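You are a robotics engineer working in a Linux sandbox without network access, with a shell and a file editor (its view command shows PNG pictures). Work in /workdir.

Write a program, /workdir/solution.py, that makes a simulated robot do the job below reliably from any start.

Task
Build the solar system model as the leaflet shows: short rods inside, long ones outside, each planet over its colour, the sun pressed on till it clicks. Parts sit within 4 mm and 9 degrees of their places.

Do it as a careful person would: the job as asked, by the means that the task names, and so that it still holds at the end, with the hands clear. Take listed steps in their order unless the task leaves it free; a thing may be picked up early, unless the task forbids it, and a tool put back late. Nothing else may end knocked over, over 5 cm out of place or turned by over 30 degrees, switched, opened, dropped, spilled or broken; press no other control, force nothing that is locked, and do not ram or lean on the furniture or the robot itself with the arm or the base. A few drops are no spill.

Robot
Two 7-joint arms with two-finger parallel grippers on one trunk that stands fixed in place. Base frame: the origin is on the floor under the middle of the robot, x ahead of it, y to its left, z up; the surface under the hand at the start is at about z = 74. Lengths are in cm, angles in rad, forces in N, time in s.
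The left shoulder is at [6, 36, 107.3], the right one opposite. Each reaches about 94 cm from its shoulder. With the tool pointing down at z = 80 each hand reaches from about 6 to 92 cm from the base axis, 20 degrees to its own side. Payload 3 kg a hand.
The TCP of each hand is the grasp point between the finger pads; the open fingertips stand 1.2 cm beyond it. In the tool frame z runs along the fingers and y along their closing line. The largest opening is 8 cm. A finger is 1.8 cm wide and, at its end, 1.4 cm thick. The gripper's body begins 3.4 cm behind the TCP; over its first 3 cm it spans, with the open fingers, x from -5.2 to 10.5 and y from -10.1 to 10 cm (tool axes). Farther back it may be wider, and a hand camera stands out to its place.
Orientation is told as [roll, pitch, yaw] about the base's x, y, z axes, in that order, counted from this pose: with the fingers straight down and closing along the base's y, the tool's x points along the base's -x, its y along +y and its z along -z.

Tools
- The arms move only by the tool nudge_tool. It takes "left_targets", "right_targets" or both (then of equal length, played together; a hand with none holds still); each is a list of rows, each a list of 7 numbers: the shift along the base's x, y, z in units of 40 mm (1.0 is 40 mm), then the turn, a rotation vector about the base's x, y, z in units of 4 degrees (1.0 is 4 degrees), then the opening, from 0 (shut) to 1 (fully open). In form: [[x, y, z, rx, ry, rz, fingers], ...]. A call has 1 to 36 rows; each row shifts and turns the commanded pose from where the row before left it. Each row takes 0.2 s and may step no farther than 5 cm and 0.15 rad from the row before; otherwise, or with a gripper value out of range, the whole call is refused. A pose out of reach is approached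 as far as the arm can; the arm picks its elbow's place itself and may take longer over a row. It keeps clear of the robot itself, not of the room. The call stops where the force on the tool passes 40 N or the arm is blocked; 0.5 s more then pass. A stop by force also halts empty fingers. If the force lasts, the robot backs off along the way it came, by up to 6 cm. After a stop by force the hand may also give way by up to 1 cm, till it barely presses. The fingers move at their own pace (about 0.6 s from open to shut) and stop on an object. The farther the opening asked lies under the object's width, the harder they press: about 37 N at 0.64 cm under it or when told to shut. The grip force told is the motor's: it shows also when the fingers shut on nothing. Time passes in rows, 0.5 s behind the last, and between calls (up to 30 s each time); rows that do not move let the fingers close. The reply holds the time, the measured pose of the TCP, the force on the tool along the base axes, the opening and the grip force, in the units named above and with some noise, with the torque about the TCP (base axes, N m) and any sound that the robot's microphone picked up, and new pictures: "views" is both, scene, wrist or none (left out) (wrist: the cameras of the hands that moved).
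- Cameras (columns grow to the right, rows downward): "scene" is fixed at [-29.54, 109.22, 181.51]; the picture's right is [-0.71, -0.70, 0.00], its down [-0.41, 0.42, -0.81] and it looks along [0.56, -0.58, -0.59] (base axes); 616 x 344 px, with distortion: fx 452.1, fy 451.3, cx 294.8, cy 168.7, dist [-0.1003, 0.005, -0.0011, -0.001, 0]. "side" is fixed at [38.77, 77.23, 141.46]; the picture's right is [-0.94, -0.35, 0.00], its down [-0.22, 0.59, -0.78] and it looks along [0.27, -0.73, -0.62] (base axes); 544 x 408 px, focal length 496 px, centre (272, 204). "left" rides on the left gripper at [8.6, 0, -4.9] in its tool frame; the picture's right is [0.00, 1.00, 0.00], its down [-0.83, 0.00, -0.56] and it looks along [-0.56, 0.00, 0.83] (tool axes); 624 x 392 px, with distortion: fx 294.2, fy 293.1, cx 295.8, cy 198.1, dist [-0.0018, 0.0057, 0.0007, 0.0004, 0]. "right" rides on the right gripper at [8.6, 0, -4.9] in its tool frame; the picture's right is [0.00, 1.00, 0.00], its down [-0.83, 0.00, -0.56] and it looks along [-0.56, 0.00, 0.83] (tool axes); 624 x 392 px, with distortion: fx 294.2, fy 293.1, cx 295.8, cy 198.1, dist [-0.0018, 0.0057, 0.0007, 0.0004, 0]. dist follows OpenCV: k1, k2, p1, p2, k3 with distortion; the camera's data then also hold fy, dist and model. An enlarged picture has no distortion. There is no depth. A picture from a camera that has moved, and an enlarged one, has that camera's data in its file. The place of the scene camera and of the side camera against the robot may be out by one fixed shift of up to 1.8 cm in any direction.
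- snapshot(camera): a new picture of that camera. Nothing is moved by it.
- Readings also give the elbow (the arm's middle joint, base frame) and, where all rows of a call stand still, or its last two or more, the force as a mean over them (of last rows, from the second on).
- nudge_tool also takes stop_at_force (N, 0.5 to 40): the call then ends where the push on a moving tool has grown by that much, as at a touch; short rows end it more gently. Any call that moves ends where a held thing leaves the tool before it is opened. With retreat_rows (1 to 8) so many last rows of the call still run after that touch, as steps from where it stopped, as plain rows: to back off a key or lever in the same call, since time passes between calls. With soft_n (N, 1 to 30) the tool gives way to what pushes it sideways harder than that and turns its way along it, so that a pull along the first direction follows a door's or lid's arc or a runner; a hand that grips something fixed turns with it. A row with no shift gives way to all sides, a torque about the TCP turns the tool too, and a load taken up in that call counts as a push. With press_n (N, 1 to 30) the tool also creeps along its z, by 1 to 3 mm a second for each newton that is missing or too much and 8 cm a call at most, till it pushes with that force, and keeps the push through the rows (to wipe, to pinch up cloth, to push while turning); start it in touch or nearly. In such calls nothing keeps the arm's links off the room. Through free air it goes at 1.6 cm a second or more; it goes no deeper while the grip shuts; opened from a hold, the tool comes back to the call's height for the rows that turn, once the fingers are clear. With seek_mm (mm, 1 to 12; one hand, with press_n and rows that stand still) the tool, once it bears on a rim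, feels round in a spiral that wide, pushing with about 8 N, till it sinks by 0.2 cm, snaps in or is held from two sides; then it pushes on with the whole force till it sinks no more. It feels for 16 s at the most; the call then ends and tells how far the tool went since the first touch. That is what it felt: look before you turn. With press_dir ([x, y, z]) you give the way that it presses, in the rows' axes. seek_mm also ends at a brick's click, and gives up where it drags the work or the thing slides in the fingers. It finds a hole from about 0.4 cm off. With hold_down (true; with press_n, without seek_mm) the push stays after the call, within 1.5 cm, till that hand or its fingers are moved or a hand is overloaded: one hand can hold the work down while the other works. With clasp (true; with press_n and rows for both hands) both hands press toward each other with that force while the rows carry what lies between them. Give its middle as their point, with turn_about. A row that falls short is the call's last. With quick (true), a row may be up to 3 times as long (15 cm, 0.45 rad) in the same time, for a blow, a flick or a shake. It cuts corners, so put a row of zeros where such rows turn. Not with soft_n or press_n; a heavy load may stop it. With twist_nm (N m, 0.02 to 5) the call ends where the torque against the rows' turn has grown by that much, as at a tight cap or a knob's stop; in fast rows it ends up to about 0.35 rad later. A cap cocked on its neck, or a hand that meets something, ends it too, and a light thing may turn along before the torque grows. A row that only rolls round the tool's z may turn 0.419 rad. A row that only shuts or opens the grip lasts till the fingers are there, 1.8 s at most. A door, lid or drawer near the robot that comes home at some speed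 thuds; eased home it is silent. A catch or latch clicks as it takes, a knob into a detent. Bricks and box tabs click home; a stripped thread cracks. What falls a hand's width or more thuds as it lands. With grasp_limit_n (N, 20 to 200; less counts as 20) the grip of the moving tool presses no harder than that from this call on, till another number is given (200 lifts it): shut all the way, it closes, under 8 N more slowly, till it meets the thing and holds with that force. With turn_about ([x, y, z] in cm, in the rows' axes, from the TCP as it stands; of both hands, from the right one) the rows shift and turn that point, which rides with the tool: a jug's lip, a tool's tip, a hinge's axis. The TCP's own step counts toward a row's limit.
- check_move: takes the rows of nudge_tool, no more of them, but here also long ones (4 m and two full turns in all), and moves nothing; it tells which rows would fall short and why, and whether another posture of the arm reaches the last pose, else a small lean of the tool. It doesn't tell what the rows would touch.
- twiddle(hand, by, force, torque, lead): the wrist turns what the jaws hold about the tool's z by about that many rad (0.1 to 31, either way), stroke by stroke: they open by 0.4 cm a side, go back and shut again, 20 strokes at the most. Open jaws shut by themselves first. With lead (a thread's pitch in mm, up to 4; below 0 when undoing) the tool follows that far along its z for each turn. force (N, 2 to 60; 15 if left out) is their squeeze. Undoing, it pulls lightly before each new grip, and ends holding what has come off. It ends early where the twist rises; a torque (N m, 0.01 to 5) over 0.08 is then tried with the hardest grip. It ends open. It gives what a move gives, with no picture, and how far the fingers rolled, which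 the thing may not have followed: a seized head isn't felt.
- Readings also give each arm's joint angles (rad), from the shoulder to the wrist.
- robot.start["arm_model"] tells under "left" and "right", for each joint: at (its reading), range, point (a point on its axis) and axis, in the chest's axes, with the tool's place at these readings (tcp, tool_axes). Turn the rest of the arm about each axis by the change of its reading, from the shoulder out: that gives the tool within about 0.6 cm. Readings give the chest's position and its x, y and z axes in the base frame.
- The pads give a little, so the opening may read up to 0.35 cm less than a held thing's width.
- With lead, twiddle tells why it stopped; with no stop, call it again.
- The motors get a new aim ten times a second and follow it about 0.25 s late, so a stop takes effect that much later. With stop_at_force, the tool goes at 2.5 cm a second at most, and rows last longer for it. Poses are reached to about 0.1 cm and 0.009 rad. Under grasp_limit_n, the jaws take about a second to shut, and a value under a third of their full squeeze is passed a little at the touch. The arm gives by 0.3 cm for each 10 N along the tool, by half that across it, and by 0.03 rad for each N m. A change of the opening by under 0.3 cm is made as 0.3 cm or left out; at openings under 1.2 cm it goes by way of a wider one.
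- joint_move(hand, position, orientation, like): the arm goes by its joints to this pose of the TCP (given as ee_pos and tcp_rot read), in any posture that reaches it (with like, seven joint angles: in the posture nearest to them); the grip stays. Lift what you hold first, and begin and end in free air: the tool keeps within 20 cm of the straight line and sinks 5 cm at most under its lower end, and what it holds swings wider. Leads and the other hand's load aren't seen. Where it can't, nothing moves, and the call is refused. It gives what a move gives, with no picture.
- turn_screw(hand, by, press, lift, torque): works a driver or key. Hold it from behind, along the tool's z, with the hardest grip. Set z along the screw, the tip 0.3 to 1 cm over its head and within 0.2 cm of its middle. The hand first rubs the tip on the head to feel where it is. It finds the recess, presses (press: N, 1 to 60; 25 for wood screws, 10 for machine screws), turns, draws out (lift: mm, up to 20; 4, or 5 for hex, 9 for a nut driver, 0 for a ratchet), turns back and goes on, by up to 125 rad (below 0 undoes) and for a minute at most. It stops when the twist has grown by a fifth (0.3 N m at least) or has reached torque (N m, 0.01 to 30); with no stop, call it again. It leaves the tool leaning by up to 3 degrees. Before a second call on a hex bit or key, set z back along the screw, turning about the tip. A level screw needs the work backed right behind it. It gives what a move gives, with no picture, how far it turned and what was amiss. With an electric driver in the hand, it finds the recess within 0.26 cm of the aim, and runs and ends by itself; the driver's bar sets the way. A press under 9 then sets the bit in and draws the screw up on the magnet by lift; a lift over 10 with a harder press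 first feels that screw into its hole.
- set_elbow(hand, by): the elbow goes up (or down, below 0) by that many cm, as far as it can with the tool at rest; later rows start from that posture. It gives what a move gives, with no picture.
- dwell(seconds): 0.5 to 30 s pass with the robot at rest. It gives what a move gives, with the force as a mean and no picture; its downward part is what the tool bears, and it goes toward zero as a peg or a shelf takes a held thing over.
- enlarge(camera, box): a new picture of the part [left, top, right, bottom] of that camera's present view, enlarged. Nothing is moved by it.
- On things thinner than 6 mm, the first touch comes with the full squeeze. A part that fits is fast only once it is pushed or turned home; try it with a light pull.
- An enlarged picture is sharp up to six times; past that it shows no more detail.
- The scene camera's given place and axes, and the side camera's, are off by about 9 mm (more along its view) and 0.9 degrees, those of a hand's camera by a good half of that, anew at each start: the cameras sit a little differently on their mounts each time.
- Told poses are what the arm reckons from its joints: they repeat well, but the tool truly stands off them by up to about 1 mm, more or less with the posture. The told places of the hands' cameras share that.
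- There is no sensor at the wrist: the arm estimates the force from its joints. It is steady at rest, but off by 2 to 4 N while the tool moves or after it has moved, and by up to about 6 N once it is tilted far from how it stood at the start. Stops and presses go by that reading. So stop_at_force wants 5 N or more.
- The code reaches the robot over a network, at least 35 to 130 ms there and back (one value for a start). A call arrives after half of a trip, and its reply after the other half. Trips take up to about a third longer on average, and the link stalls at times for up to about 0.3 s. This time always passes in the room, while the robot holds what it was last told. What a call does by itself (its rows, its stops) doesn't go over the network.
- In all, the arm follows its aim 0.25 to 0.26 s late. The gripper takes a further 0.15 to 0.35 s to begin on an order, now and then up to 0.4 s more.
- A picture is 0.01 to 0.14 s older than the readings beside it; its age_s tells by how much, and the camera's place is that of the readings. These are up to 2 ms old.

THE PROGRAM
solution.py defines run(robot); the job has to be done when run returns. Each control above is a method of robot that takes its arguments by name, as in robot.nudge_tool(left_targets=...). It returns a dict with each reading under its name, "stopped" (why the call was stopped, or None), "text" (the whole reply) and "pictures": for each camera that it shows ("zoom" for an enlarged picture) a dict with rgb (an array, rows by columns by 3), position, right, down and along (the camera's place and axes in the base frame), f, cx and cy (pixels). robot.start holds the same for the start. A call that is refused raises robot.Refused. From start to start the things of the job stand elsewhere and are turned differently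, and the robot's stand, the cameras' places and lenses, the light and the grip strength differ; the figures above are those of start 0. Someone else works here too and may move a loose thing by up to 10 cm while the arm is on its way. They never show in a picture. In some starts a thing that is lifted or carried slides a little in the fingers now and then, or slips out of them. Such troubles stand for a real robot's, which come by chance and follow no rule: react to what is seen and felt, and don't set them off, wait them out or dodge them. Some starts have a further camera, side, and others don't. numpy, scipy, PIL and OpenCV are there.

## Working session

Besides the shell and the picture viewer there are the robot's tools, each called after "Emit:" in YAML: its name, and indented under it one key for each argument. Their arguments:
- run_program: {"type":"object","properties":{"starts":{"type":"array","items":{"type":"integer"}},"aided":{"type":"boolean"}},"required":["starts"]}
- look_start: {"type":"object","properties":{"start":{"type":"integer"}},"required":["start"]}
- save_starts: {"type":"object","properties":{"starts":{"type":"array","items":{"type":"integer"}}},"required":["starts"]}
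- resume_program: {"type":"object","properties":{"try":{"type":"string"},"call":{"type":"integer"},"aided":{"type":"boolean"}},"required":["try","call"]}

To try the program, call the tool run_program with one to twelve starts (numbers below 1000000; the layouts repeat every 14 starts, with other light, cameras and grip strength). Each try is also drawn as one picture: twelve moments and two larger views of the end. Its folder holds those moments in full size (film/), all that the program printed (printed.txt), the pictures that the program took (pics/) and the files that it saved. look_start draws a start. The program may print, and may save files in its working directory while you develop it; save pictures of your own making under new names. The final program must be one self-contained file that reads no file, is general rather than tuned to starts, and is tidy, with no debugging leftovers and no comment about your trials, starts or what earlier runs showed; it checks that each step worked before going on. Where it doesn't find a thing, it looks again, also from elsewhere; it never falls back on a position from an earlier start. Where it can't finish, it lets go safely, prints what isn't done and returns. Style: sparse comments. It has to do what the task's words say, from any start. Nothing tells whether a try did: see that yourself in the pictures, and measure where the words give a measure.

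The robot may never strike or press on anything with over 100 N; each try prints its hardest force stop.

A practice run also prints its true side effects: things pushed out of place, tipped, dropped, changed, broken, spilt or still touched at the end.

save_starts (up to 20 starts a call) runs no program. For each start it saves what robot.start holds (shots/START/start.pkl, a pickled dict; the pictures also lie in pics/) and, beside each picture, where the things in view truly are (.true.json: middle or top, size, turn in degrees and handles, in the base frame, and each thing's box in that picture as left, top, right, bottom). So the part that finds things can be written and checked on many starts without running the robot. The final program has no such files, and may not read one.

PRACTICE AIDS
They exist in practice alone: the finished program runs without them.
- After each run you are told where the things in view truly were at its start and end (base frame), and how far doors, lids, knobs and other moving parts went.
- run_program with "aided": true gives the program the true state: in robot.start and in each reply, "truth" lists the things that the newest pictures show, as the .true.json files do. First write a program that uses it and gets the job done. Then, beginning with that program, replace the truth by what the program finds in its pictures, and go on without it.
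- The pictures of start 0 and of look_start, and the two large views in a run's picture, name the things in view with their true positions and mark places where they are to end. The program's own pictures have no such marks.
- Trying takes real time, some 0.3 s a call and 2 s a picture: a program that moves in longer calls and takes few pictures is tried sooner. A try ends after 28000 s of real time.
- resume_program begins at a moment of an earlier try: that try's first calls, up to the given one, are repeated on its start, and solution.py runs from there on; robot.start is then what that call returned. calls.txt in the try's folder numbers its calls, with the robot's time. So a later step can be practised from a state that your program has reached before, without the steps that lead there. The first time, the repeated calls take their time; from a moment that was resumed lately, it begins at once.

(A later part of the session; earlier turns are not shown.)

```bash
cd /workdir && cat t_rods.py && cat t_log.py && wc -l src/*
```

```text
_D={'left':None,'dropped':set(),'n':0}
def _armed(self,r,plan):
    if 'r' not in _D: _D['r']=np.random.default_rng(int(abs(self.table.base[:3]).sum()*1e6)%2**31)
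    p=plan.part; _D['left']=None
    if p.is_rod and id(p) not in _D['dropped'] and _D['n']<7 and _S['n']<900:
        _D['dropped'].add(id(p))
        if _D['r'].random()<.85: _D['left']=int(_D['r'].integers(1,30))
_wrap(Builder,'take',_armed)
_call=Arm.call
def _c(self,rows,**o):
    if self.held and self.held.is_rod and _D['left'] is not None and not o and len(rows)>4:
        if _D['left']>=len(rows)-4: _D['left']=max(_D['left']-len(rows),0) if len(rows)>30 else int(_D['r'].integers(0,len(rows)-4))
        if _D['left']<len(rows)-4:
            k=_D['left']; _D['left']=None; _D['n']+=1
            rows=[list(r) for r in rows[:k+5]]
            for r in rows[k:]: r[6]=.25
            _call(self,rows); _log('HARNESS drop',self.held.name,_f(self.held.pos))
            r=dict(_call(self,[[0]*7]*2)); r['stopped']='harness'; return r
    return _call(self,rows,**o)
Arm.call=_c
_leaflet=Builder.leaflet
Builder.leaflet=lambda s:_leaflet(s)[:13]
Builder.audit=lambda s:None
import pickle as _pk, time as _tm
_LOG=[]; _SH=[]
def _f(v): return str(np.round(np.asarray(v,float),2).tolist())
def _log(*a): _LOG.append(f'[{_S["t"]:.0f}s #{_S["n"]}] '+' '.join(map(str,a)))
_S={'t':0,'n':0,'truth':None}
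_print=print
def print(*a,**k):
    _log('PRINT',*a)
    if 'again' in str(a): _save()
def _save():
    import copyreg,io
    class P(_pk.Pickler):
        def persistent_id(s,o):
            if isinstance(o,_R): return 'robot'
            if isinstance(o,type) and o.__name__ in('Builder','Arm','Part','Spot','Table'): return o.__name__
    B=_B[0]; cells,B.table.cells=B.table.cells,None
    with open(f'state{_S["n"]}.pkl','wb') as f: P(f,2).dump([B.__dict__,_S])
    B.table.cells=cells
def _load(robot,f):
    class U(_pk.Unpickler):
        def persistent_load(s,i): return robot if i=='robot' else globals()[i]
    d,S=U(open(f,'rb')).load(); B=Builder.__new__(Builder); B.__dict__.update(d); _S.update(S); _B[0]=B
    B.table.cells=B.table.corner+B.table.STEP*grid(*map(np.arange,B.table.shape))
    for s in [B.table.pin]+B.table.sockets+B.table.rods+B.table.holders: s.__dict__.setdefault('axis',UP.copy())
    B.__dict__.setdefault('searches',Counter()); B.__dict__.setdefault('steps',[]); B.__dict__.setdefault('given_up',[])
    for a in B.arms: a.__dict__.setdefault('grip',a.held and a.held.grip)
    return B
_STATE=None
def _wrap(cls,name,after):
    f=getattr(cls,name)
    def g(self,*a,**k):
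        r=f(self,*a,**k); after(self,r,*a,**k); return r
    setattr(cls,name,g)
def _hl(R):
    y=R[:,1]; h=np.degrees(np.arctan2(y[0],-y[1])); return f'{h:.0f}/{np.degrees(np.arctan2(R[2,0],-R[2,2])):.0f}'
def _pack(s):
    d=dict(s.__dict__); d['soft']=d['slopes']=None; d['rgb']=cv2.imencode('.jpg',np.clip(s.rgb+.5,0,255).astype('u1'),[1,97,cv2.IMWRITE_JPEG_SAMPLING_FACTOR,0x111111])[1]; d['n']=_S['n']; return d
_wrap(Arm,'look',lambda s,r,*a,**k:_SH.append((s.side,_pack(r))))
_wrap(Builder,'choose',lambda s,p,*a:_log('PLAN',p.part.name,_f(p.part.pos),f'tilt {p.part.tilt:.0f}',p.arm.side,p.spot.kind,p.spot.index,_f(p.spot.top),_hl(p.take),_hl(p.leave),f'early {p.early:.2f} cost {p.cost:.1f}'))
_wrap(Builder,'take',lambda s,r,p:_log('  took',p.arm.width,_f(p.arm.hold[0]),_f(p.arm.hold[1])))
_wrap(Builder,'measure_held',lambda s,r,a:_log('  held',_f(a.hold[0]),_f(a.hold[1])))
_wrap(Builder,'sight',lambda s,r,a,sp:_log('  sight',_f(r.top-sp.top-a.offset)))
_wrap(Builder,'survey',lambda s,r:_log('SURVEY',_f(s.table.base),[_f(a.offset) for a in s.arms],len(s.table.pegs),[p.name for p in s.table.parts if p.pos is None]))
_wrap(Builder,'survey',lambda s,r:_save())
def _logfn(name,fmt):
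    f=globals()[name]
    def g(*a,**k):
        r=f(*a,**k); _log('   ',name,fmt(r,*a)); return r
    globals()[name]=g
_logfn('measure_ball',lambda r,s,p,g,*a:f'{p.name} {_f(r[0]-g)} {r[1]:.2f}')
_logfn('measure_rod',lambda r,s,p,t,ax,*a:f'{_f(r[0]+p.drop*r[1]-t)} tilt {angle(r[1],ax):.1f} {r[2]:.2f}')
_logfn('fit_base',lambda r,*a:f'{_f(r[0])} {r[1]:.2f}')
_logfn('axis_of',lambda r,s,p,c,b:None if r is None else f'{angle(r,UP):.1f} vs {angle(r,b):.1f}')
_NAMES={'grey':'Mercury','yellow':'Venus','blue and':'Earth','red':'Mars','striped':'Jupiter','ringed':'Saturn','teal':'Uranus','dark blue':'Neptune','orange':'the sun','short':'a short rod','long':'a long rod'}
_seen={}
_last=[[]]; _bt=[None]
def _tr(p):
    T=[t for t in _last[0] if t.get('tilt') is not None and next((v for k,v in _NAMES.items() if t['name'].startswith(k)),None)==p.name]
    if not T or _bt[0] is None or p.spot.index is None: return ''
    t=min(T,key=lambda t:dist(t['centre'],p.pos)); b=_bt[0]
    return 'true '+_f(np.array(t['centre'][:2])-sockets(np.r_[b['centre'],np.radians(b['yaw']+90)])[p.spot.index][:2])
def _truth(T,cam):
    B=_B[0]
    if T: _last[0]=T+[t for t in _last[0] if t['name'] not in [u['name'] for u in T]]
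    _bt[0]=next((t for t in T if t['name']=='model base'),_bt[0])
    if not B.table or not len(B.table.pegs): return
    for t in T:
        if t.get('tilt') is None: continue
        nm=next((v for k,v in _NAMES.items() if t['name'].startswith(k)),None)
        if t['name']=='model base' and dist(t['centre'][:2],B.table.base[:2])>.35 and _seen.get('b')!=t['centre']: _seen['b']=t['centre']; _log('  TRUTH base',t['centre'],t['yaw'])
        if nm is None: continue
        if 'rod' not in nm and not any(a.held for a in B.arms if a.held and a.held.name==nm):
            o=_seen.get('at'+nm)
            if o is not None and dist(o,t['centre'])>.16 and t['centre'][2]>81 and dist(o,t['centre'])<1 and abs(o[2]-t['centre'][2])<.15: _log('  TRUTH moved',nm,o,t['centre'],[0,0,0])
            if o is None or dist(o,t['centre'])>.16: _seen['at'+nm]=t['centre']
        P=[p for p in B.table.parts if p.name==nm and p.pos is not None]
        p=min(P,key=lambda p:dist(p.pos,t['centre'])) if P else None
        arm=next((a for a in B.arms if p is not None and a.held is p),None)
        d=np.array(t['centre'])-(p.pos-(arm.offset if arm else 0)+(0 if p.is_rod else (p.radius-p.drop)/2*p.axis)) if p else np.ones(3)
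        if arm and cam and _seen.get('h')!=_S['n']-1 and not _seen.update(h=_S['n']) or not arm and (dist(d)>.55 or p.inspected and abs(t['tilt']-p.tilt)>6) and _seen.get((nm,tuple(t['centre'])))!=t['tilt']:
            _seen[(nm,tuple(t['centre']))]=t['tilt']; _log('  TRUTH',nm,'held' if arm else t['centre'],_f(d),'tilt',t['tilt'],'believed',p and round(float(p.tilt)))
_logfn('measure_holder',lambda r,s,f:f'{_f(r[0])} {_f(r[0]-f)} {r[1]:.2f}')
_logfn('standing_rod',lambda r,s,f:f'{r} '+_f([rod_score(s,f+grid(span_of(0.3, 0.05), span_of(0.3, 0.05), [0]),UP,l-3,l).max() for l in (SHORT,LONG)]))
_logfn('hole_of',lambda r,*a:f'{r[1]:.2f}') if 0 else 0
_wrap(Builder,'examine',lambda s,r,a:_log('  examine',_f(a.hold[0]),_f(a.hold[1]),a.held.true_axis))
_wrap(Builder,'confirm',lambda s,r,a,p:_log('  seated',p.name,_f(p.pos-p.spot.seat(p)),round(float(p.tilt)),_tr(p)))
_wrap(Planner,'blocker',lambda s,r,p,*a:_log('  BLOCKER of',p.name,r and (r.name,_f(r.pos))))
_wrap(Builder,'reseat',lambda s,r,p:_log('  RESEAT',p.name))
_wrap(Arm,'unwind',lambda s,r:_S['n']>3 and _log('  UNWIND',s.side))
_wrap(Builder,'search',lambda s,r,p:_log('  SEARCH',p.name,p.pos is not None and _f(p.pos),_f(p.axis) if p.axis is not None else 0))
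_logfn('loose_poses',lambda r,*a:[(round(f[0],2),_f(f[1]),_f(f[2])) for f in r])
_logfn('roll_of',lambda r,*a:f'{dist(turn_of(r[0]))*57.3:.1f} {r[1]:.2f}')
class _R:
    def __init__(s,r): s._r=r; s.start=r.start; s.Refused=r.Refused
    def __getattr__(s,n):
        f=getattr(s._r,n)
        def g(**k):
            r=f(**k); _S['n']+=1; _S['t']=r.get('time_s',_S['t'])
            if n=='nudge_tool':
                h='left' if 'left_targets' in k else 'right'
                extra=[l for l in r['text'].split('\n') if l and not l.startswith(('left','right','time_s','chest'))]
                if r['stopped'] or 'heard' in r['text'] or k.get('stop_at_force',15)!=15 and _B[0].arms[h=='right'].held: _log('    call',h,r[h+'_ee_pos'],r[h+'_wrist_force'],r[h+'_gripper_width'],' | '.join(extra)[:80])
            if 'truth' in r: _truth(r['truth'],k.get('camera'))
            if n=='check_move' and 'every row is in reach' not in r['text']: _log('    check',r['text'][:300].replace('\n',' '))
            return r
        return g
_B=[None]
_init=Builder.__init__
def _i(self,robot): _B[0]=self; _init(self,robot)
Builder.__init__=_i
_run=run
def run(robot):
    t=_tm.process_time()
    try:
        if _STATE: B=_load(_R(robot),_STATE); B.work(); B.finish()
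        else: _run(_R(robot))
    except Exception:
        import traceback; _log('CRASH',traceback.format_exc()); _print(traceback.format_exc()[-260:])
    open('log.txt','w').write('\n'.join(_LOG)+'\n'); _pk.dump(_SH,open('shots.pkl','wb'))
    _print(f'cpu {_tm.process_time()-t:.0f} done {len(_B[0].done)}')
   122 src/a_head.py
   213 src/b_arm.py
    69 src/c_shot.py
   167 src/d_fit.py
    68 src/e_base.py
   221 src/f_parts.py
   158 src/g_find.py
   156 src/h_close.py
   226 src/i_plan.py
   745 src/j_build.py
  2145 total
```

```bash
cd /workdir && for s in 200 201 202 204 206 207 208 209 211; do echo "=== $s"; n=$(grep -n "HARNESS" runs/040_start$s/log.txt | tail -1 | cut -d: -f1); sed -n "$((n-2)),$((n+22))p" runs/040_start$s/log.txt | cut -c1-230; done
```

```text
=== 200
[1047s #588]   took 0.7 [-1.27, -0.0, 3.8] [0.34, -0.0, -0.94]
[1052s #590]   TRUTH a long rod [85.9, 16.5, 76.8] [1.05, -6.77, -3.99] tilt 90 believed 0
[1052s #590] HARNESS drop a long rod [88.63, 12.87, 84.14]
[1054s #591] PRINT a long rod slipped from the fingers; trying again
[1060s #594]     standing_rod 0 [0.03, -0.03]
[1064s #597]     loose_poses [(np.float64(0.88), '[85.77, 16.69, 76.69]', '[-0.99, 0.13, 0.0]'), (np.float64(0.36), '[83.77, 16.09, 80.79]', '[0.0, 0.0, 1.0]')]
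[1067s #600]     measure_rod [0.18, -0.26, 0.0] tilt 1.6 0.85
[1080s #605]     measure_rod [-0.13, 0.01, 0.06] tilt 0.3 0.52
[1080s #605]   SEARCH a long rod [85.83, 16.58, 76.69] [-0.99, 0.1, 0.0]
[1080s #605]   BLOCKER of a long rod ('Venus', '[83.35, 6.8, 81.39]')
[1080s #605]   BLOCKER of Venus None
[1080s #605]   BLOCKER of a long rod None
[1080s #605] PRINT no hand gets at a long rod; trying again
[1108s #608]     measure_rod [0.0, -0.09, 0.0] tilt 0.1 0.80
[1112s #611]     measure_rod [-0.12, 0.02, 0.17] tilt 0.2 0.57
[1112s #611]   BLOCKER of a long rod ('Venus', '[83.35, 6.8, 81.39]')
[1112s #611]   BLOCKER of Venus None
[1112s #611]   BLOCKER of a long rod None
[1112s #611] PRINT no hand gets at a long rod; trying again
[1141s #614]     measure_rod [0.17, -0.01, 0.0] tilt 0.0 0.80
[1145s #617]     measure_rod [-0.15, 0.02, 0.13] tilt 0.3 0.53
[1145s #617]   BLOCKER of a long rod ('Venus', '[83.35, 6.8, 81.39]')
[1145s #617]   BLOCKER of Venus None
[1145s #617]   BLOCKER of a long rod None
[1145s #617] PRINT no hand gets at a long rod; trying again
=== 201
[739s #417]   took 0.68 [-1.58, -0.0, 3.71] [0.42, 0.0, -0.91]
[744s #419]     call left [81.14, 5.92, 97.13] [-1.4, 0.5, -3.3] 1.98 heard: thud
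[744s #419] HARNESS drop a long rod [81.19, 5.95, 93.1]
[745s #420] PRINT a long rod slipped from the fingers; trying again
[745s #421]   TRUTH a long rod [80.6, -5.4, 76.8] [11.95, 19.88, -2.24] tilt 90 believed 0
[747s #423]     loose_poses [(np.float64(0.66), '[80.73, -5.32, 76.74]', '[-0.84, 0.54, 0.0]'), (np.float64(0.39), '[63.53, 8.68, 74.94]', '[0.13, 0.99, 0.0]')]
[758s #428]     measure_rod [0.12, 0.18, 0.0] tilt 5.1 0.86
[762s #431]     measure_rod [-0.03, 0.02, -0.16] tilt 0.0 0.64
[762s #431]   SEARCH a long rod [80.59, -5.45, 76.74] [-0.79, 0.61, 0.0]
[762s #431]   BLOCKER of a long rod None
[762s #431] PRINT no hand gets at a long rod; trying again
[770s #434]     measure_rod [-0.02, 0.0, 0.0] tilt 0.0 0.85
[774s #437]     measure_rod [0.01, -0.01, -0.1] tilt 0.1 0.80
[774s #437]   BLOCKER of a long rod None
[774s #437] PRINT no hand gets at a long rod; trying again
[781s #440]     measure_rod [0.03, -0.02, 0.0] tilt 0.0 0.80
[786s #443]     measure_rod [-0.01, 0.01, -0.11] tilt 0.0 0.73
[786s #443]   BLOCKER of a long rod None
[786s #443] PRINT no hand gets at a long rod; trying again
[793s #446]     measure_rod [0.0, -0.03, 0.0] tilt 0.0 0.89
[798s #449]     measure_rod [-0.05, 0.03, -0.04] tilt 0.1 0.67
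[798s #449]   BLOCKER of a long rod None
[798s #449] PRINT no hand gets at a long rod; trying again
[805s #452]     measure_rod [0.04, -0.0, 0.0] tilt 0.0 0.81
[809s #455]     measure_rod [-0.01, 0.01, -0.06] tilt 0.0 0.74
=== 202
[135s #88]     measure_holder [68.48, 17.25, 74.53] [-0.16, 0.16, 0.0] 0.65
[144s #93]   took 0.68 [-1.03, -0.01, 2.1] [0.5, 0.0, -0.86]
[149s #95] HARNESS drop a short rod [83.34, -8.37, 90.46]
[151s #96] PRINT a short rod slipped from the fingers; trying again
[151s #97]   TRUTH a short rod [85.9, -5.3, 76.8] [17.22, -28.19, -0.48] tilt 90 believed 0
[165s #101]     standing_rod 0 [0.09, 0.13]
[168s #104]     loose_poses [(np.float64(0.89), '[85.96, -5.23, 76.73]', '[-0.71, 0.71, 0.0]'), (np.float64(0.39), '[93.76, -10.43, 74.93]', '[0.0, 1.0, 0.0]')]
[172s #107]     measure_rod [-0.06, -0.1, 0.0] tilt 0.9 0.74
[189s #112]     measure_rod [-0.06, 0.06, 0.35] tilt 0.3 0.64
[189s #112]   SEARCH a short rod [85.87, -5.24, 77.09] [-0.72, 0.7, -0.0]
[189s #112]   BLOCKER of a short rod None
[189s #112] PRINT no hand gets at a short rod; trying again
[210s #118]     measure_rod [0.06, -0.06, 0.0] tilt 0.0 0.81
[228s #123]     measure_rod [-0.04, 0.04, -0.06] tilt 0.0 0.72
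[228s #123]   BLOCKER of a short rod None
[228s #123] PRINT no hand gets at a short rod; trying again
[248s #129]     measure_rod [0.02, 0.0, 0.0] tilt 0.1 0.74
[266s #134]     measure_rod [-0.02, 0.02, -0.02] tilt 0.3 0.69
[266s #134]   BLOCKER of a short rod None
[266s #134] PRINT no hand gets at a short rod; trying again
[287s #140]     measure_rod [0.08, -0.08, 0.0] tilt 0.2 0.80
[304s #145]     measure_rod [-0.1, 0.1, 0.01] tilt 0.3 0.65
[304s #145]   BLOCKER of a short rod None
[304s #145] PRINT no hand gets at a short rod; trying again
[325s #151]     measure_rod [0.1, -0.1, 0.0] tilt 0.0 0.76
=== 204
[900s #491]   took 0.69 [-1.86, 0.02, 3.6] [0.5, -0.01, -0.87]
[907s #494]   TRUTH a long rod [80.9, -22.2, 75.0] [12.28, 8.03, -4.05] tilt 90 believed 0
[907s #494] HARNESS drop a long rod [75.29, -15.11, 88.67]
[908s #495] PRINT a long rod slipped from the fingers; trying again
[918s #500]     loose_poses [(np.float64(0.54), '[80.5, -22.11, 74.95]', '[0.98, 0.17, 0.0]')]
[922s #503]     measure_rod [0.46, -0.45, 0.0] tilt 8.7 0.40
[934s #508]     measure_rod [0.04, 0.03, -0.83] tilt 12.7 0.49
[938s #511]     loose_poses []
[941s #514]     loose_poses [(np.float64(0.58), '[80.7, -22.11, 74.95]', '[0.98, 0.17, 0.0]'), (np.float64(0.39), '[93.9, -10.71, 74.95]', '[0.09, 1.0, 0.0]')]
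[944s #517]     measure_rod [0.35, -0.31, 0.0] tilt 10.5 0.35
[954s #521]     measure_rod [0.01, 0.0, -0.25] tilt 3.2 0.33
[959s #524]     measure_rod [-0.17, -0.07, 0.0] tilt 5.0 0.17
[970s #528]     standing_rod 0 [0.21, 0.17]
[973s #531]     measure_holder [68.54, -24.35, 74.55] [-0.08, 0.12, 0.0] 0.96
[973s #531]     standing_rod 0 [0.03, 0.07]
[994s #538]     standing_rod 0 [0.23, 0.3]
[1012s #544]     standing_rod 0 [0.06, -0.04]
[1017s #547]     loose_poses [(np.float64(0.36), '[63.1, 2.09, 74.95]', '[0.09, 1.0, 0.0]')]
[1029s #552]     measure_rod [-0.14, -1.6, 0.0] tilt 10.4 0.23
[1040s #557]     loose_poses [(np.float64(0.44), '[81.5, -22.11, 74.95]', '[0.99, 0.13, 0.0]')]
[1043s #560]     measure_rod [-0.55, -0.16, 0.0] tilt 11.1 0.46
[1056s #565]     measure_rod [0.22, 0.07, -0.25] tilt 17.1 0.44
[1075s #572]     loose_poses []
[1079s #575]     loose_poses []
[1082s #578]     loose_poses []
=== 206
[625s #353]   TRUTH moved Venus [83.2, 6.7, 81.6] [83.3, 7.0, 81.6] [0, 0, 0]
[625s #353]   TRUTH a long rod [84.2, 2.2, 76.8] [-0.6, -21.04, -4.03] tilt 90 believed 0
[625s #353] HARNESS drop a long rod [85.18, 8.1, 89.19]
[626s #354] PRINT a long rod slipped from the fingers; trying again
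[628s #357]     loose_poses [(np.float64(0.88), '[84.3, 2.27, 76.73]', '[0.87, 0.5, 0.0]')]
[631s #360]     measure_rod [-0.01, -0.22, 0.0] tilt 2.2 0.79
[652s #367]     measure_rod [-0.01, -0.0, 0.08] tilt 0.5 0.58
[652s #367]   SEARCH a long rod [84.19, 2.2, 76.73] [0.88, 0.47, 0.0]
[652s #367]   BLOCKER of a long rod None
[652s #367] PRINT no hand gets at a long rod; trying again
[675s #374]     measure_rod [0.02, -0.02, 0.0] tilt 0.0 0.71
[695s #381]     measure_rod [-0.06, -0.03, 0.11] tilt 1.7 0.56
[695s #381]   BLOCKER of a long rod None
[695s #381] PRINT no hand gets at a long rod; trying again
[718s #388]     measure_rod [0.05, 0.05, -0.0] tilt 0.1 0.73
[738s #395]     measure_rod [0.02, 0.01, -0.04] tilt 1.1 0.63
[738s #395]   BLOCKER of a long rod None
[738s #395] PRINT no hand gets at a long rod; trying again
[762s #402]     measure_rod [0.01, -0.02, 0.0] tilt 0.0 0.79
[782s #409]     measure_rod [-0.02, -0.01, 0.1] tilt 0.2 0.60
[782s #409]   BLOCKER of a long rod None
[782s #409] PRINT no hand gets at a long rod; trying again
[805s #416]     measure_rod [0.01, 0.0, 0.0] tilt 0.0 0.73
[826s #423]     measure_rod [-0.0, 0.0, 0.08] tilt 1.7 0.59
[826s #423]   BLOCKER of a long rod None
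=== 207
[1104s #566]     measure_rod [-0.05, 0.02, 0.0] tilt 0.0 0.72
[1116s #573]   took 0.7 [-1.28, -0.0, 3.79] [0.34, 0.0, -0.94]
[1120s #575] HARNESS drop a long rod [82.44, 4.31, 89.12]
[1121s #576]   TRUTH a long rod [71.8, -7.1, 75.0] [3.21, 13.98, -3.99] tilt 90 believed 0
[1121s #576] PRINT a long rod slipped from the fingers; trying again
[1124s #579]     loose_poses [(np.float64(0.38), '[73.55, -4.56, 74.89]', '[0.5, 0.87, 0.0]')]
[1135s #584]     measure_rod [-0.33, -1.58, 0.0] tilt 11.8 0.50
[1139s #587]     measure_rod [-0.23, -0.26, -1.08] tilt 13.6 0.66
[1139s #587]   SEARCH a long rod [72.33, -5.77, 74.87] [0.65, 0.72, -0.24]
[1139s #588] PLAN a long rod [72.33, -5.77, 74.87] tilt 104 right flat None [84.05, -23.46, 74.49] -128/20 -30/5 early 0.00 cost 53.5
[1152s #591]     measure_rod [-0.73, -0.47, 0.2] tilt 0.1 0.54
[1152s #591] PRINT a long rod lies otherwise than it did; trying again
[1169s #595] PLAN a long rod [71.59, -6.23, 75.08] tilt 104 left holder None [68.63, -9.56, 76.49] 45/35 105/-40 early 0.15 cost 26.4
[1176s #598]     measure_rod [-0.3, -0.24, 0.09] tilt 0.2 0.55
[1183s #602]   TRUTH a long rod [71.9, -7.2, 75.0] [0.63, -0.74, -0.17] tilt 90 believed 76
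[1187s #604] PRINT the fingers do not get down to a long rod; trying again
[1198s #609]     measure_rod [-0.19, -0.78, 0.17] tilt 9.2 0.62
[1202s #612]     measure_rod [-0.01, -0.01, -0.64] tilt 13.9 0.71
[1202s #613] PLAN a long rod [70.57, -6.72, 75.8] tilt 90 right holder None [68.63, -9.56, 76.49] -120/-20 -38/70 early 0.15 cost 32.5
[1213s #616]     measure_rod [0.56, 0.04, 0.0] tilt 1.1 0.27
[1213s #616] PRINT a long rod is not where it was; trying again
[1219s #619]     loose_poses []
[1243s #627]     loose_poses []
[1258s #633]     loose_poses []
[1265s #636]     measure_holder [68.47, -9.44, 74.49] [-0.16, 0.12, 0.0] 0.96
=== 208
[768s #402]     measure_rod [-0.05, 0.05, 0.0] tilt 0.0 0.70
[778s #407]   took 0.71 [-1.87, -0.0, 3.57] [0.5, 0.0, -0.87]
[783s #409] HARNESS drop a long rod [84.23, 2.16, 93.24]
[784s #410] PRINT a long rod slipped from the fingers; trying again
[784s #411]   TRUTH a long rod [79.9, -6.3, 76.8] [11.22, 28.92, -2.28] tilt 90 believed 0
[796s #415]     standing_rod 0 [0.11, 0.03]
[800s #418]     loose_poses [(np.float64(0.87), '[79.96, -6.3, 76.78]', '[0.99, 0.13, 0.0]')]
[811s #423]     measure_rod [0.01, 0.14, 0.0] tilt 1.0 0.53
[824s #428]     measure_rod [-0.04, -0.01, 0.04] tilt 0.2 0.85
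[824s #428]   SEARCH a long rod [79.94, -6.25, 76.78] [0.99, 0.15, 0.0]
[824s #428]   BLOCKER of a long rod None
[824s #428] PRINT no hand gets at a long rod; trying again
[829s #431]     measure_rod [-0.03, 0.02, 0.0] tilt 0.0 0.59
[833s #434]     measure_rod [0.0, 0.0, 0.07] tilt 0.1 0.81
[833s #434]   BLOCKER of a long rod None
[833s #434] PRINT no hand gets at a long rod; trying again
[838s #437]     measure_rod [0.07, -0.01, 0.0] tilt 0.3 0.64
[841s #440]     measure_rod [-0.04, -0.01, 0.01] tilt 0.2 0.84
[841s #440]   BLOCKER of a long rod None
[841s #440] PRINT no hand gets at a long rod; trying again
[847s #443]     measure_rod [0.02, -0.01, 0.0] tilt 1.9 0.66
[850s #446]     measure_rod [-0.01, -0.0, -0.04] tilt 3.9 0.84
[850s #446]   BLOCKER of a long rod None
[850s #446] PRINT no hand gets at a long rod; trying again
[856s #449]     measure_rod [-0.01, 0.04, 0.0] tilt 2.1 0.73
=== 209
[136s #93]   took 0.7 [-0.98, 0.01, 2.03] [0.5, -0.0, -0.87]
[141s #95]     call right [84.12, -14.96, 87.37] [-1.7, -2.0, -2.3] 1.99 heard: thud
[141s #95] HARNESS drop a short rod [84.12, -14.79, 85.12]
[143s #96] PRINT a short rod slipped from the fingers; trying again
[143s #97]   TRUTH a short rod [84.0, -9.5, 76.8] [14.5, -25.85, -0.49] tilt 90 believed 0
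[156s #101]     standing_rod 0 [0.12, 0.13]
[160s #104]     loose_poses [(np.float64(0.89), '[84.02, -9.45, 76.74]', '[-0.46, 0.89, 0.0]'), (np.float64(0.38), '[94.82, -4.25, 74.94]', '[0.22, 0.98, 0.0]')]
[163s #107]     measure_rod [-0.06, -0.16, 0.0] tilt 1.2 0.75
[183s #114]     measure_rod [-0.07, 0.13, 0.23] tilt 1.8 0.77
[183s #114]   SEARCH a short rod [83.93, -9.44, 76.74] [-0.48, 0.88, 0.0]
[183s #114]   BLOCKER of a short rod None
[183s #114] PRINT no hand gets at a short rod; trying again
[206s #121]     measure_rod [0.04, -0.11, 0.0] tilt 0.1 0.74
[226s #128]     measure_rod [-0.02, 0.03, 0.09] tilt 1.2 0.75
[226s #128]   BLOCKER of a short rod None
[226s #128] PRINT no hand gets at a short rod; trying again
[249s #135]     measure_rod [-0.01, 0.01, 0.0] tilt 0.0 0.77
[269s #142]     measure_rod [0.03, -0.06, -0.01] tilt 0.7 0.79
[269s #142]   BLOCKER of a short rod None
[269s #142] PRINT no hand gets at a short rod; trying again
[292s #149]     measure_rod [0.03, -0.02, 0.0] tilt 0.1 0.76
[312s #156]     measure_rod [-0.01, 0.01, -0.05] tilt 0.5 0.74
[312s #156]   BLOCKER of a short rod None
[312s #156] PRINT no hand gets at a short rod; trying again
[334s #163]     measure_rod [-0.02, -0.01, 0.0] tilt 0.1 0.75
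=== 211
[254s #140]   took 0.68 [-0.93, -0.0, 1.97] [0.5, 0.0, -0.87]
[259s #142]   TRUTH a short rod [71.3, 4.5, 76.8] [-12.0, 2.82, -2.22] tilt 90 believed 0
[259s #142] HARNESS drop a short rod [73.13, -0.93, 82.27]
[261s #143] PRINT a short rod slipped from the fingers; trying again
[274s #148]     standing_rod 9.0 [0.2, 0.57]
[278s #151]     loose_poses [(np.float64(0.89), '[71.38, 4.41, 76.67]', '[-0.34, 0.94, 0.0]'), (np.float64(0.57), '[72.18, 2.21, 79.02]', '[0.0, 0.0, 1.0]'), (np.float64(0.42), '[93.58, 13.41, 74.87]', '[-0.13, 0.99, 0.0]')]
[289s #156]     measure_rod [-0.1, -0.06, 0.0] tilt 1.6 0.70
[293s #159]     measure_rod [-0.02, 0.06, 0.84] tilt 3.5 0.67
[293s #159]   SEARCH a short rod [71.32, 4.45, 77.34] [-0.37, 0.93, 0.06]
[293s #159]   BLOCKER of a short rod None
[293s #159] PRINT no hand gets at a short rod; trying again
[300s #162]     measure_rod [-0.01, 0.01, 0.0] tilt 0.1 0.78
[304s #165]     measure_rod [0.0, -0.01, -0.07] tilt 1.5 0.62
[304s #165]   BLOCKER of a short rod None
[304s #165] PRINT no hand gets at a short rod; trying again
[310s #168]     measure_rod [-0.02, 0.02, 0.0] tilt 0.2 0.78
[314s #171]     measure_rod [0.01, -0.01, 0.07] tilt 0.8 0.63
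[314s #171]   BLOCKER of a short rod None
[314s #171] PRINT no hand gets at a short rod; trying again
[321s #174]     measure_rod [-0.02, -0.01, -0.0] tilt 0.3 0.78
[325s #177]     measure_rod [0.01, -0.02, 0.11] tilt 1.4 0.63
[325s #177]   BLOCKER of a short rod None
[325s #177] PRINT no hand gets at a short rod; trying again
[332s #180]     measure_rod [0.02, 0.03, 0.0] tilt 0.3 0.76
[336s #183]     measure_rod [0.02, -0.05, -0.86] tilt 9.6 0.63
```

```bash
cd /workdir && cat src/i_plan.py
```

```text
# ---------------------------------------------------------------- choosing a hand and how it leans

ATTITUDES = attitude(*grid(np.arange(-180, 180, 7.5), np.arange(-50, 81, 5.0)).T)
WAYS = KDTree(globe(2000))
LOOK_HEIGHT = 4.5
# The cost of a move from which no next one is in sight.
DEAD_END = 40


def clearance(table, pos, rot, width, balls):
    """For each pose, the gripper's least distance from the balls, the ground and the leaflet behind the base."""
    rim = np.c_[table.base[:3] - 0.9 * UP + (BASE_R - 0.8) * ring(72), np.full(72, 0.9)]
    balls = np.r_[balls, rim]
    balls = balls[dist(balls[:, None, :3], pos[::4]).min(1) < 24]
    local = (balls[:, :3] - pos[:, None]) @ rot
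    gap = (gripper_gap(local, width) - balls[:, 3]).min(1, initial=9)
    own = gripper_points(width, 3)
    points = pos[:, None] + own @ rot.transpose(0, 2, 1)
    over = points[..., 2] - table.ground(points) + np.where(own[:, 2] > -2.3, 2.0, -0.2)
    before = table.base[0] + BASE_R + 2 + 0.3 * (points[..., 2] - table.level) - points[..., 0]
    return np.minimum(gap, np.minimum(over, before).min(1))


def tips_lift(table, pos, rot, width, floor=-np.inf):
    """How much higher the tool has to be for its fingertips to stay off the ground."""
    tips = grid([-0.9, 0.9], np.outer([-1, 1], [width / 2 - 0.8, width / 2 + 1.4]).ravel(), [1.2])
    tips = pos[..., None, :] + tips @ np.swapaxes(rot, -1, -2)
    ground = table.ground(tips[..., None, :] + 0.4 * ring(4)).max(-1)
    return np.maximum(np.maximum(ground, floor) + 0.1 - tips[..., 2], 0).max(-1)


def screened(eyes, target, radius, balls):
    """Whether something bulky stands between each eye and a ball of that radius at target."""
    balls = balls[balls[:, 3] > 0.6]
    way = (target - eyes)[..., None, :]
    share = np.maximum(((balls[:, :3] - eyes[..., None, :]) * way).sum(-1) / dist(way) ** 2, 0)
    miss = dist(eyes[..., None, :] + share[..., None] * way, balls[:, :3])
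    return ((miss < balls[:, 3] + share * radius) & (share < 1 - radius / dist(way))).any(-1)


def nest_floor(part, middle):
    return -np.inf if part.is_rod else middle[2] - part.radius + 0.15


@dataclass
class Plan:
    cost: float
    arm: Arm
    part: Part
    spot: Spot
    take: np.ndarray
    leave: np.ndarray
    early: float
    axis: np.ndarray
    grip: float


class Planner:
    """Weighs the attitudes of each hand for taking a part and for leaving it at a spot."""

    def __init__(self, table, arms, shunned, gone=()):
        self.table, self.arms, self.shunned, self.gone, self.known = table, arms, shunned, gone, {}
        upright = [about(2, np.radians(np.arange(0, 360, 7.5))) @ turn(swing(arm.hold[1], UP)) for arm in arms if arm.held]
        self.rots = np.concatenate([ATTITUDES] + upright)
        self.handy = np.r_[table.base[0] - 12, 0.3 * table.base[1], table.base[2]]
        self.leans = np.round(np.degrees(np.arctan2(self.rots[:, 2, 0], -self.rots[:, 2, 2])))

    def costs(self, arm, part, middle, axis, grip, opening):
        """The cost of each attitude for holding the part at that pose, for a hand that comes straight down."""
        point = middle + grip * axis
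        key = (arm.side, part, opening, *np.round(point, 2), *np.round(axis, 2))
            square = np.abs(self.rots[:, :, 1] @ axis) < (0.08 if part.is_rod or part.name == "Saturn" else 2)
            self.known[key] = np.full(len(self.rots), np.inf)
            if square.any():
                self.known[key][square] = self.weigh(arm, part, point, self.rots[square], nest_floor(part, middle), opening)
        return self.known[key] + ((self.leans - 25) / 35) ** 2 + 8 * self.rots[:, 2, 1] ** 2

    def weigh(self, arm, part, point, rots, floor, opening):
        pos = point - rots @ POCKET
        lift = tips_lift(self.table, pos, rots, opening, floor)
        pos = pos + lift[:, None] * UP
        cost, _, wrist = arm.posture(pos, rots)
        cost += 4 * lift ** 2 + np.where(lift > (1.1 if part.is_rod else 0.8), np.inf, 0)
        ok = np.isfinite(cost)
        if ok.any():
            balls = self.table.balls(part, *self.gone)
            others = balls[dist(balls[:, :2], point[:2]) > 0.45]
            gap = np.minimum((dist(wrist[ok, None], balls[:, :3]) - balls[:, 3]).min(1), wrist[ok, 2] - self.table.level) - 7
            for height in np.linspace(0, LOOK_HEIGHT, 4):
                gap = np.minimum(gap, clearance(self.table, pos[ok] + height * UP, rots[ok], opening, others))
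            cost[ok] += np.where(gap > 0.15, 2.5 / np.maximum(gap, 0.15) ** 1.3, np.inf)
        for side, place, rot in self.shunned:
            if side == arm.side and dist(place[:2], point[:2]) < 1:
                cost += 1.5 + 6 * (np.einsum("nij,ij->n", rots, rot) > 2.8)
        return cost + max(-arm.sign * point[1] - 25, 0) / 3

    def take_costs(self, arm, part, pos, axis, grip):
        eyes = pos + grip * axis + LOOK_HEIGHT * UP + self.rots @ arm.mount[0]
        blind = screened(eyes, pos, 0.8 * part.radius, self.table.balls(part, *self.gone))
        crosswise = 25 * (self.rots[:, :, 1] @ part.pinched) ** 2 if part.doubtful and part.pinched is not None else 0
        return self.costs(arm, part, pos, axis, grip, part.width + GAPE) + 8 * blind + crosswise

    def leave_costs(self, arm, part, spot, grip):
        """Also how far over its seat the part is let go: a crowded place is left early, once the part is guided."""
        seat, depth = spot.seat(part), spot.depth(part)
        choices = np.array([0.15, depth - 0.6] if depth > 1 and spot.kind != "pin" else [0.0])
        if part.is_rod and depth:
            choices = choices[part.drop + grip - depth + choices > 1.6]
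        cost = np.array([self.costs(arm, part, seat + early * UP, spot.axis, grip, part.width + LOOSE)
                         + 1.5 * (early > 0.2) for early in choices])
        return cost.min(0), choices[cost.argmin(0)]

    def onward(self, part, spot):
        """For each of WAYS, the cost of standing a ball upright once it lies that way in the spot's mouth."""
        if (part, spot) not in self.known:
            best = self.known[part, spot] = np.full(WAYS.n, np.inf)
            flats = self.table.flat_spots(part, self.handy, 5)
            for arm in self.arms if flats else ():
                take = self.take_costs(arm, part, spot.seat(part), UP, part.grip)
                leave = np.min([self.leave_costs(arm, part, flat, part.grip)[0] for flat in flats], 0)
                for lean in np.unique(self.leans[np.isfinite(leave)]):
                    j = np.where(self.leans == lean, leave, np.inf).argmin()
                    fits = WAYS.data @ (self.rots @ self.rots[j, 2]).T > np.cos(np.radians(0.6 * part.leeway[0]))
                    np.minimum(best, np.where(fits, take, np.inf).min(1) + leave[j], out=best)
        return self.known[part, spot]

    def grips(self, part):
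        """Plans for taking hold of a part and leaving it where it is."""
        costs = [(arm, self.take_costs(arm, part, part.pos, UP, part.grip)) for arm in self.arms]
        return [Plan(cost[k], arm, part, part.spot, self.rots[k], self.rots[k], 0.0, UP, part.grip)
                for arm, cost in costs for k in cost.argsort()[:3] if np.isfinite(cost[k])]

    def plans(self, part, spot, pos=None, axis=None):
        """The best plans of each hand, from where the part is or from the pose given."""
        for arm in self.arms:
            if arm.held is part and pos is None:
                return self.pair(arm, part, spot, part.axis, arm.grip, arm.rot[None], np.zeros(1))
        pos, axis = (part.pos, part.axis) if pos is None else (pos, axis)
        holds = [(axis, part.grip)]
        if part.is_rod and abs(axis[2]) < 0.9:
            holds = [(way, share * part.grip) for way in (axis, -axis) for share in (1, 0.5, 0)]
        return [plan for arm in self.arms if max(dist(pos, arm.shoulder), dist(spot.top, arm.shoulder)) < 96
                for way, grip in holds for plan in
                self.pair(arm, part, spot, way, grip, self.rots, self.take_costs(arm, part, pos, way, grip) + dist(pos, spot.top) / 12)]

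    def pair(self, arm, part, spot, axis, grip, takes, take):
        """For each lean at the taking, the best pair of attitudes that brings the part to the spot as it has to be there."""
        i = np.flatnonzero(np.isfinite(take))
        if not len(i):
            return []
        leave, early = self.leave_costs(arm, part, spot, grip)
        j, rots = np.flatnonzero(np.isfinite(leave)), self.rots
        tilt = np.degrees(np.arccos(np.clip((axis @ takes[i]) @ (spot.axis @ rots[j]).T, -1, 1)))
        on_flat, least = part.leeway
        if spot.nests(part):
            most = 180 if arm.held is part else max(angle(axis, UP) - 20, 0 if part.spot else least + 10)
            extra = np.where((tilt > least) & (tilt < most), DEAD_END + np.maximum(tilt - 60, 0) / 5, np.inf)
            if (tilt > least).any():
                lies = np.einsum("jab,ib->ija", rots[j], axis @ takes[i])[tilt > least]
                extra[tilt > least] = np.minimum(extra[tilt > least], self.onward(part, spot)[WAYS.query(lies)[1]])
        else:
            extra = np.where(tilt < (on_flat if spot.kind == "flat" else 4.5), tilt / 2.5, np.inf)
        total = take[i, None] + leave[j] + extra + (angle(takes[i, None, :, 1], rots[j, :, 1]) / 150) ** 2
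        found = []
        for lean in np.unique(self.leans[i]) if len(j) else ():
            rows = np.flatnonzero(self.leans[i] == lean)
            row, col = np.unravel_index(total[rows].argmin(), (len(rows), len(j)))
            found.append(Plan(total[rows[row], col], arm, part, spot, takes[i[rows[row]]], rots[j[col]], early[j[col]], axis, grip))
        return [plan for plan in found if np.isfinite(plan.cost)]

    def by_way_of(self, part, spots, goals, price=3):
        """Moves to the spots, each with the cost of the best move from there to one of the goals."""
        moves = []
        for spot in spots:
            first = self.plans(part, spot)
            then = [m.cost for goal in goals if first for m in self.plans(part, goal, spot.seat(part), spot.axis)]
            moves += [replace(m, cost=m.cost + min(then, default=DEAD_END) + price) for m in first]
        return [m for m in moves if np.isfinite(m.cost)]

    def next_moves(self, parts, goal):
        """Moves that bring one of the parts to the goal, or on its way there."""
        table = self.table
        moves = [m for p in parts if p.is_rod or p.true_axis for m in self.plans(p, goal)]
        if min((m.cost for m in moves), default=np.inf) < 20:
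            return moves
        part = min(parts, key=lambda p: dist(p.pos, goal.top) + p.tilt)
        upright = part.true_axis and part.tilt < 5
        nears = [self.handy] + [part.pos] * int(not upright)
        spots = [s for near in nears for s in (table.free_mouths(part, near)[:5] if part.is_rod else table.flat_spots(part, near, 5))]
        spots = [s for s in dict.fromkeys(spots) if s is not goal and not (upright and dist(s.seat(part), part.pos) < 1)]
        moves += self.by_way_of(part, spots, [goal])
        if part.is_rod and not moves:
            # A rod that cannot be raised from where it lies is laid down where it can.
            flats = [s for way in LEVEL_WAYS[::12] for s in table.flat_spots(part, part.pos, 2, way)]
            moves += self.by_way_of(part, flats, spots[:3])
        if not part.is_rod and not upright:
            moves += self.by_way_of(part, table.free_mouths(part, part.pos)[:5], [goal], 30)
        return moves

    def spots_aside(self, part, away):
        table = self.table
        spots = [s for s in table.holders if not table.in_the_way(s) and dist(s.top[:2], away[:2]) > HAND_ROOM]
        spots = spots[:4] if part.is_rod or not part.true_axis else []
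        spots += table.flat_spots(part, part.pos, 4, UP, away)
        if part.is_rod and part.tilt > 20:
            spots += [s for way in LEVEL_WAYS[::18] for s in table.flat_spots(part, part.pos, 2, way, away)]
        return spots

    def blocker(self, part, spots, fixed):
        """One of the fewest parts that have to make way before the part can go to one of the spots."""
        def enough(gone):
            planner = Planner(self.table, self.arms, self.shunned, gone)
            return any(planner.plans(part, spot) for spot in spots)

        gone = [p for p in self.table.parts if p.pos is not None and p not in fixed and p.spot is not self.table.pin
                and dist(p.pos, part.pos) < 22]
        if not enough(gone):
            return None
        for other in sorted(gone, key=lambda p: (not self.table.rider(p), -dist(p.pos, part.pos))):
            rest = [p for p in gone if p is not other]
            if enough(rest):
                gone = rest
        return max(gone, key=lambda p: p.pos[2], default=None)
```

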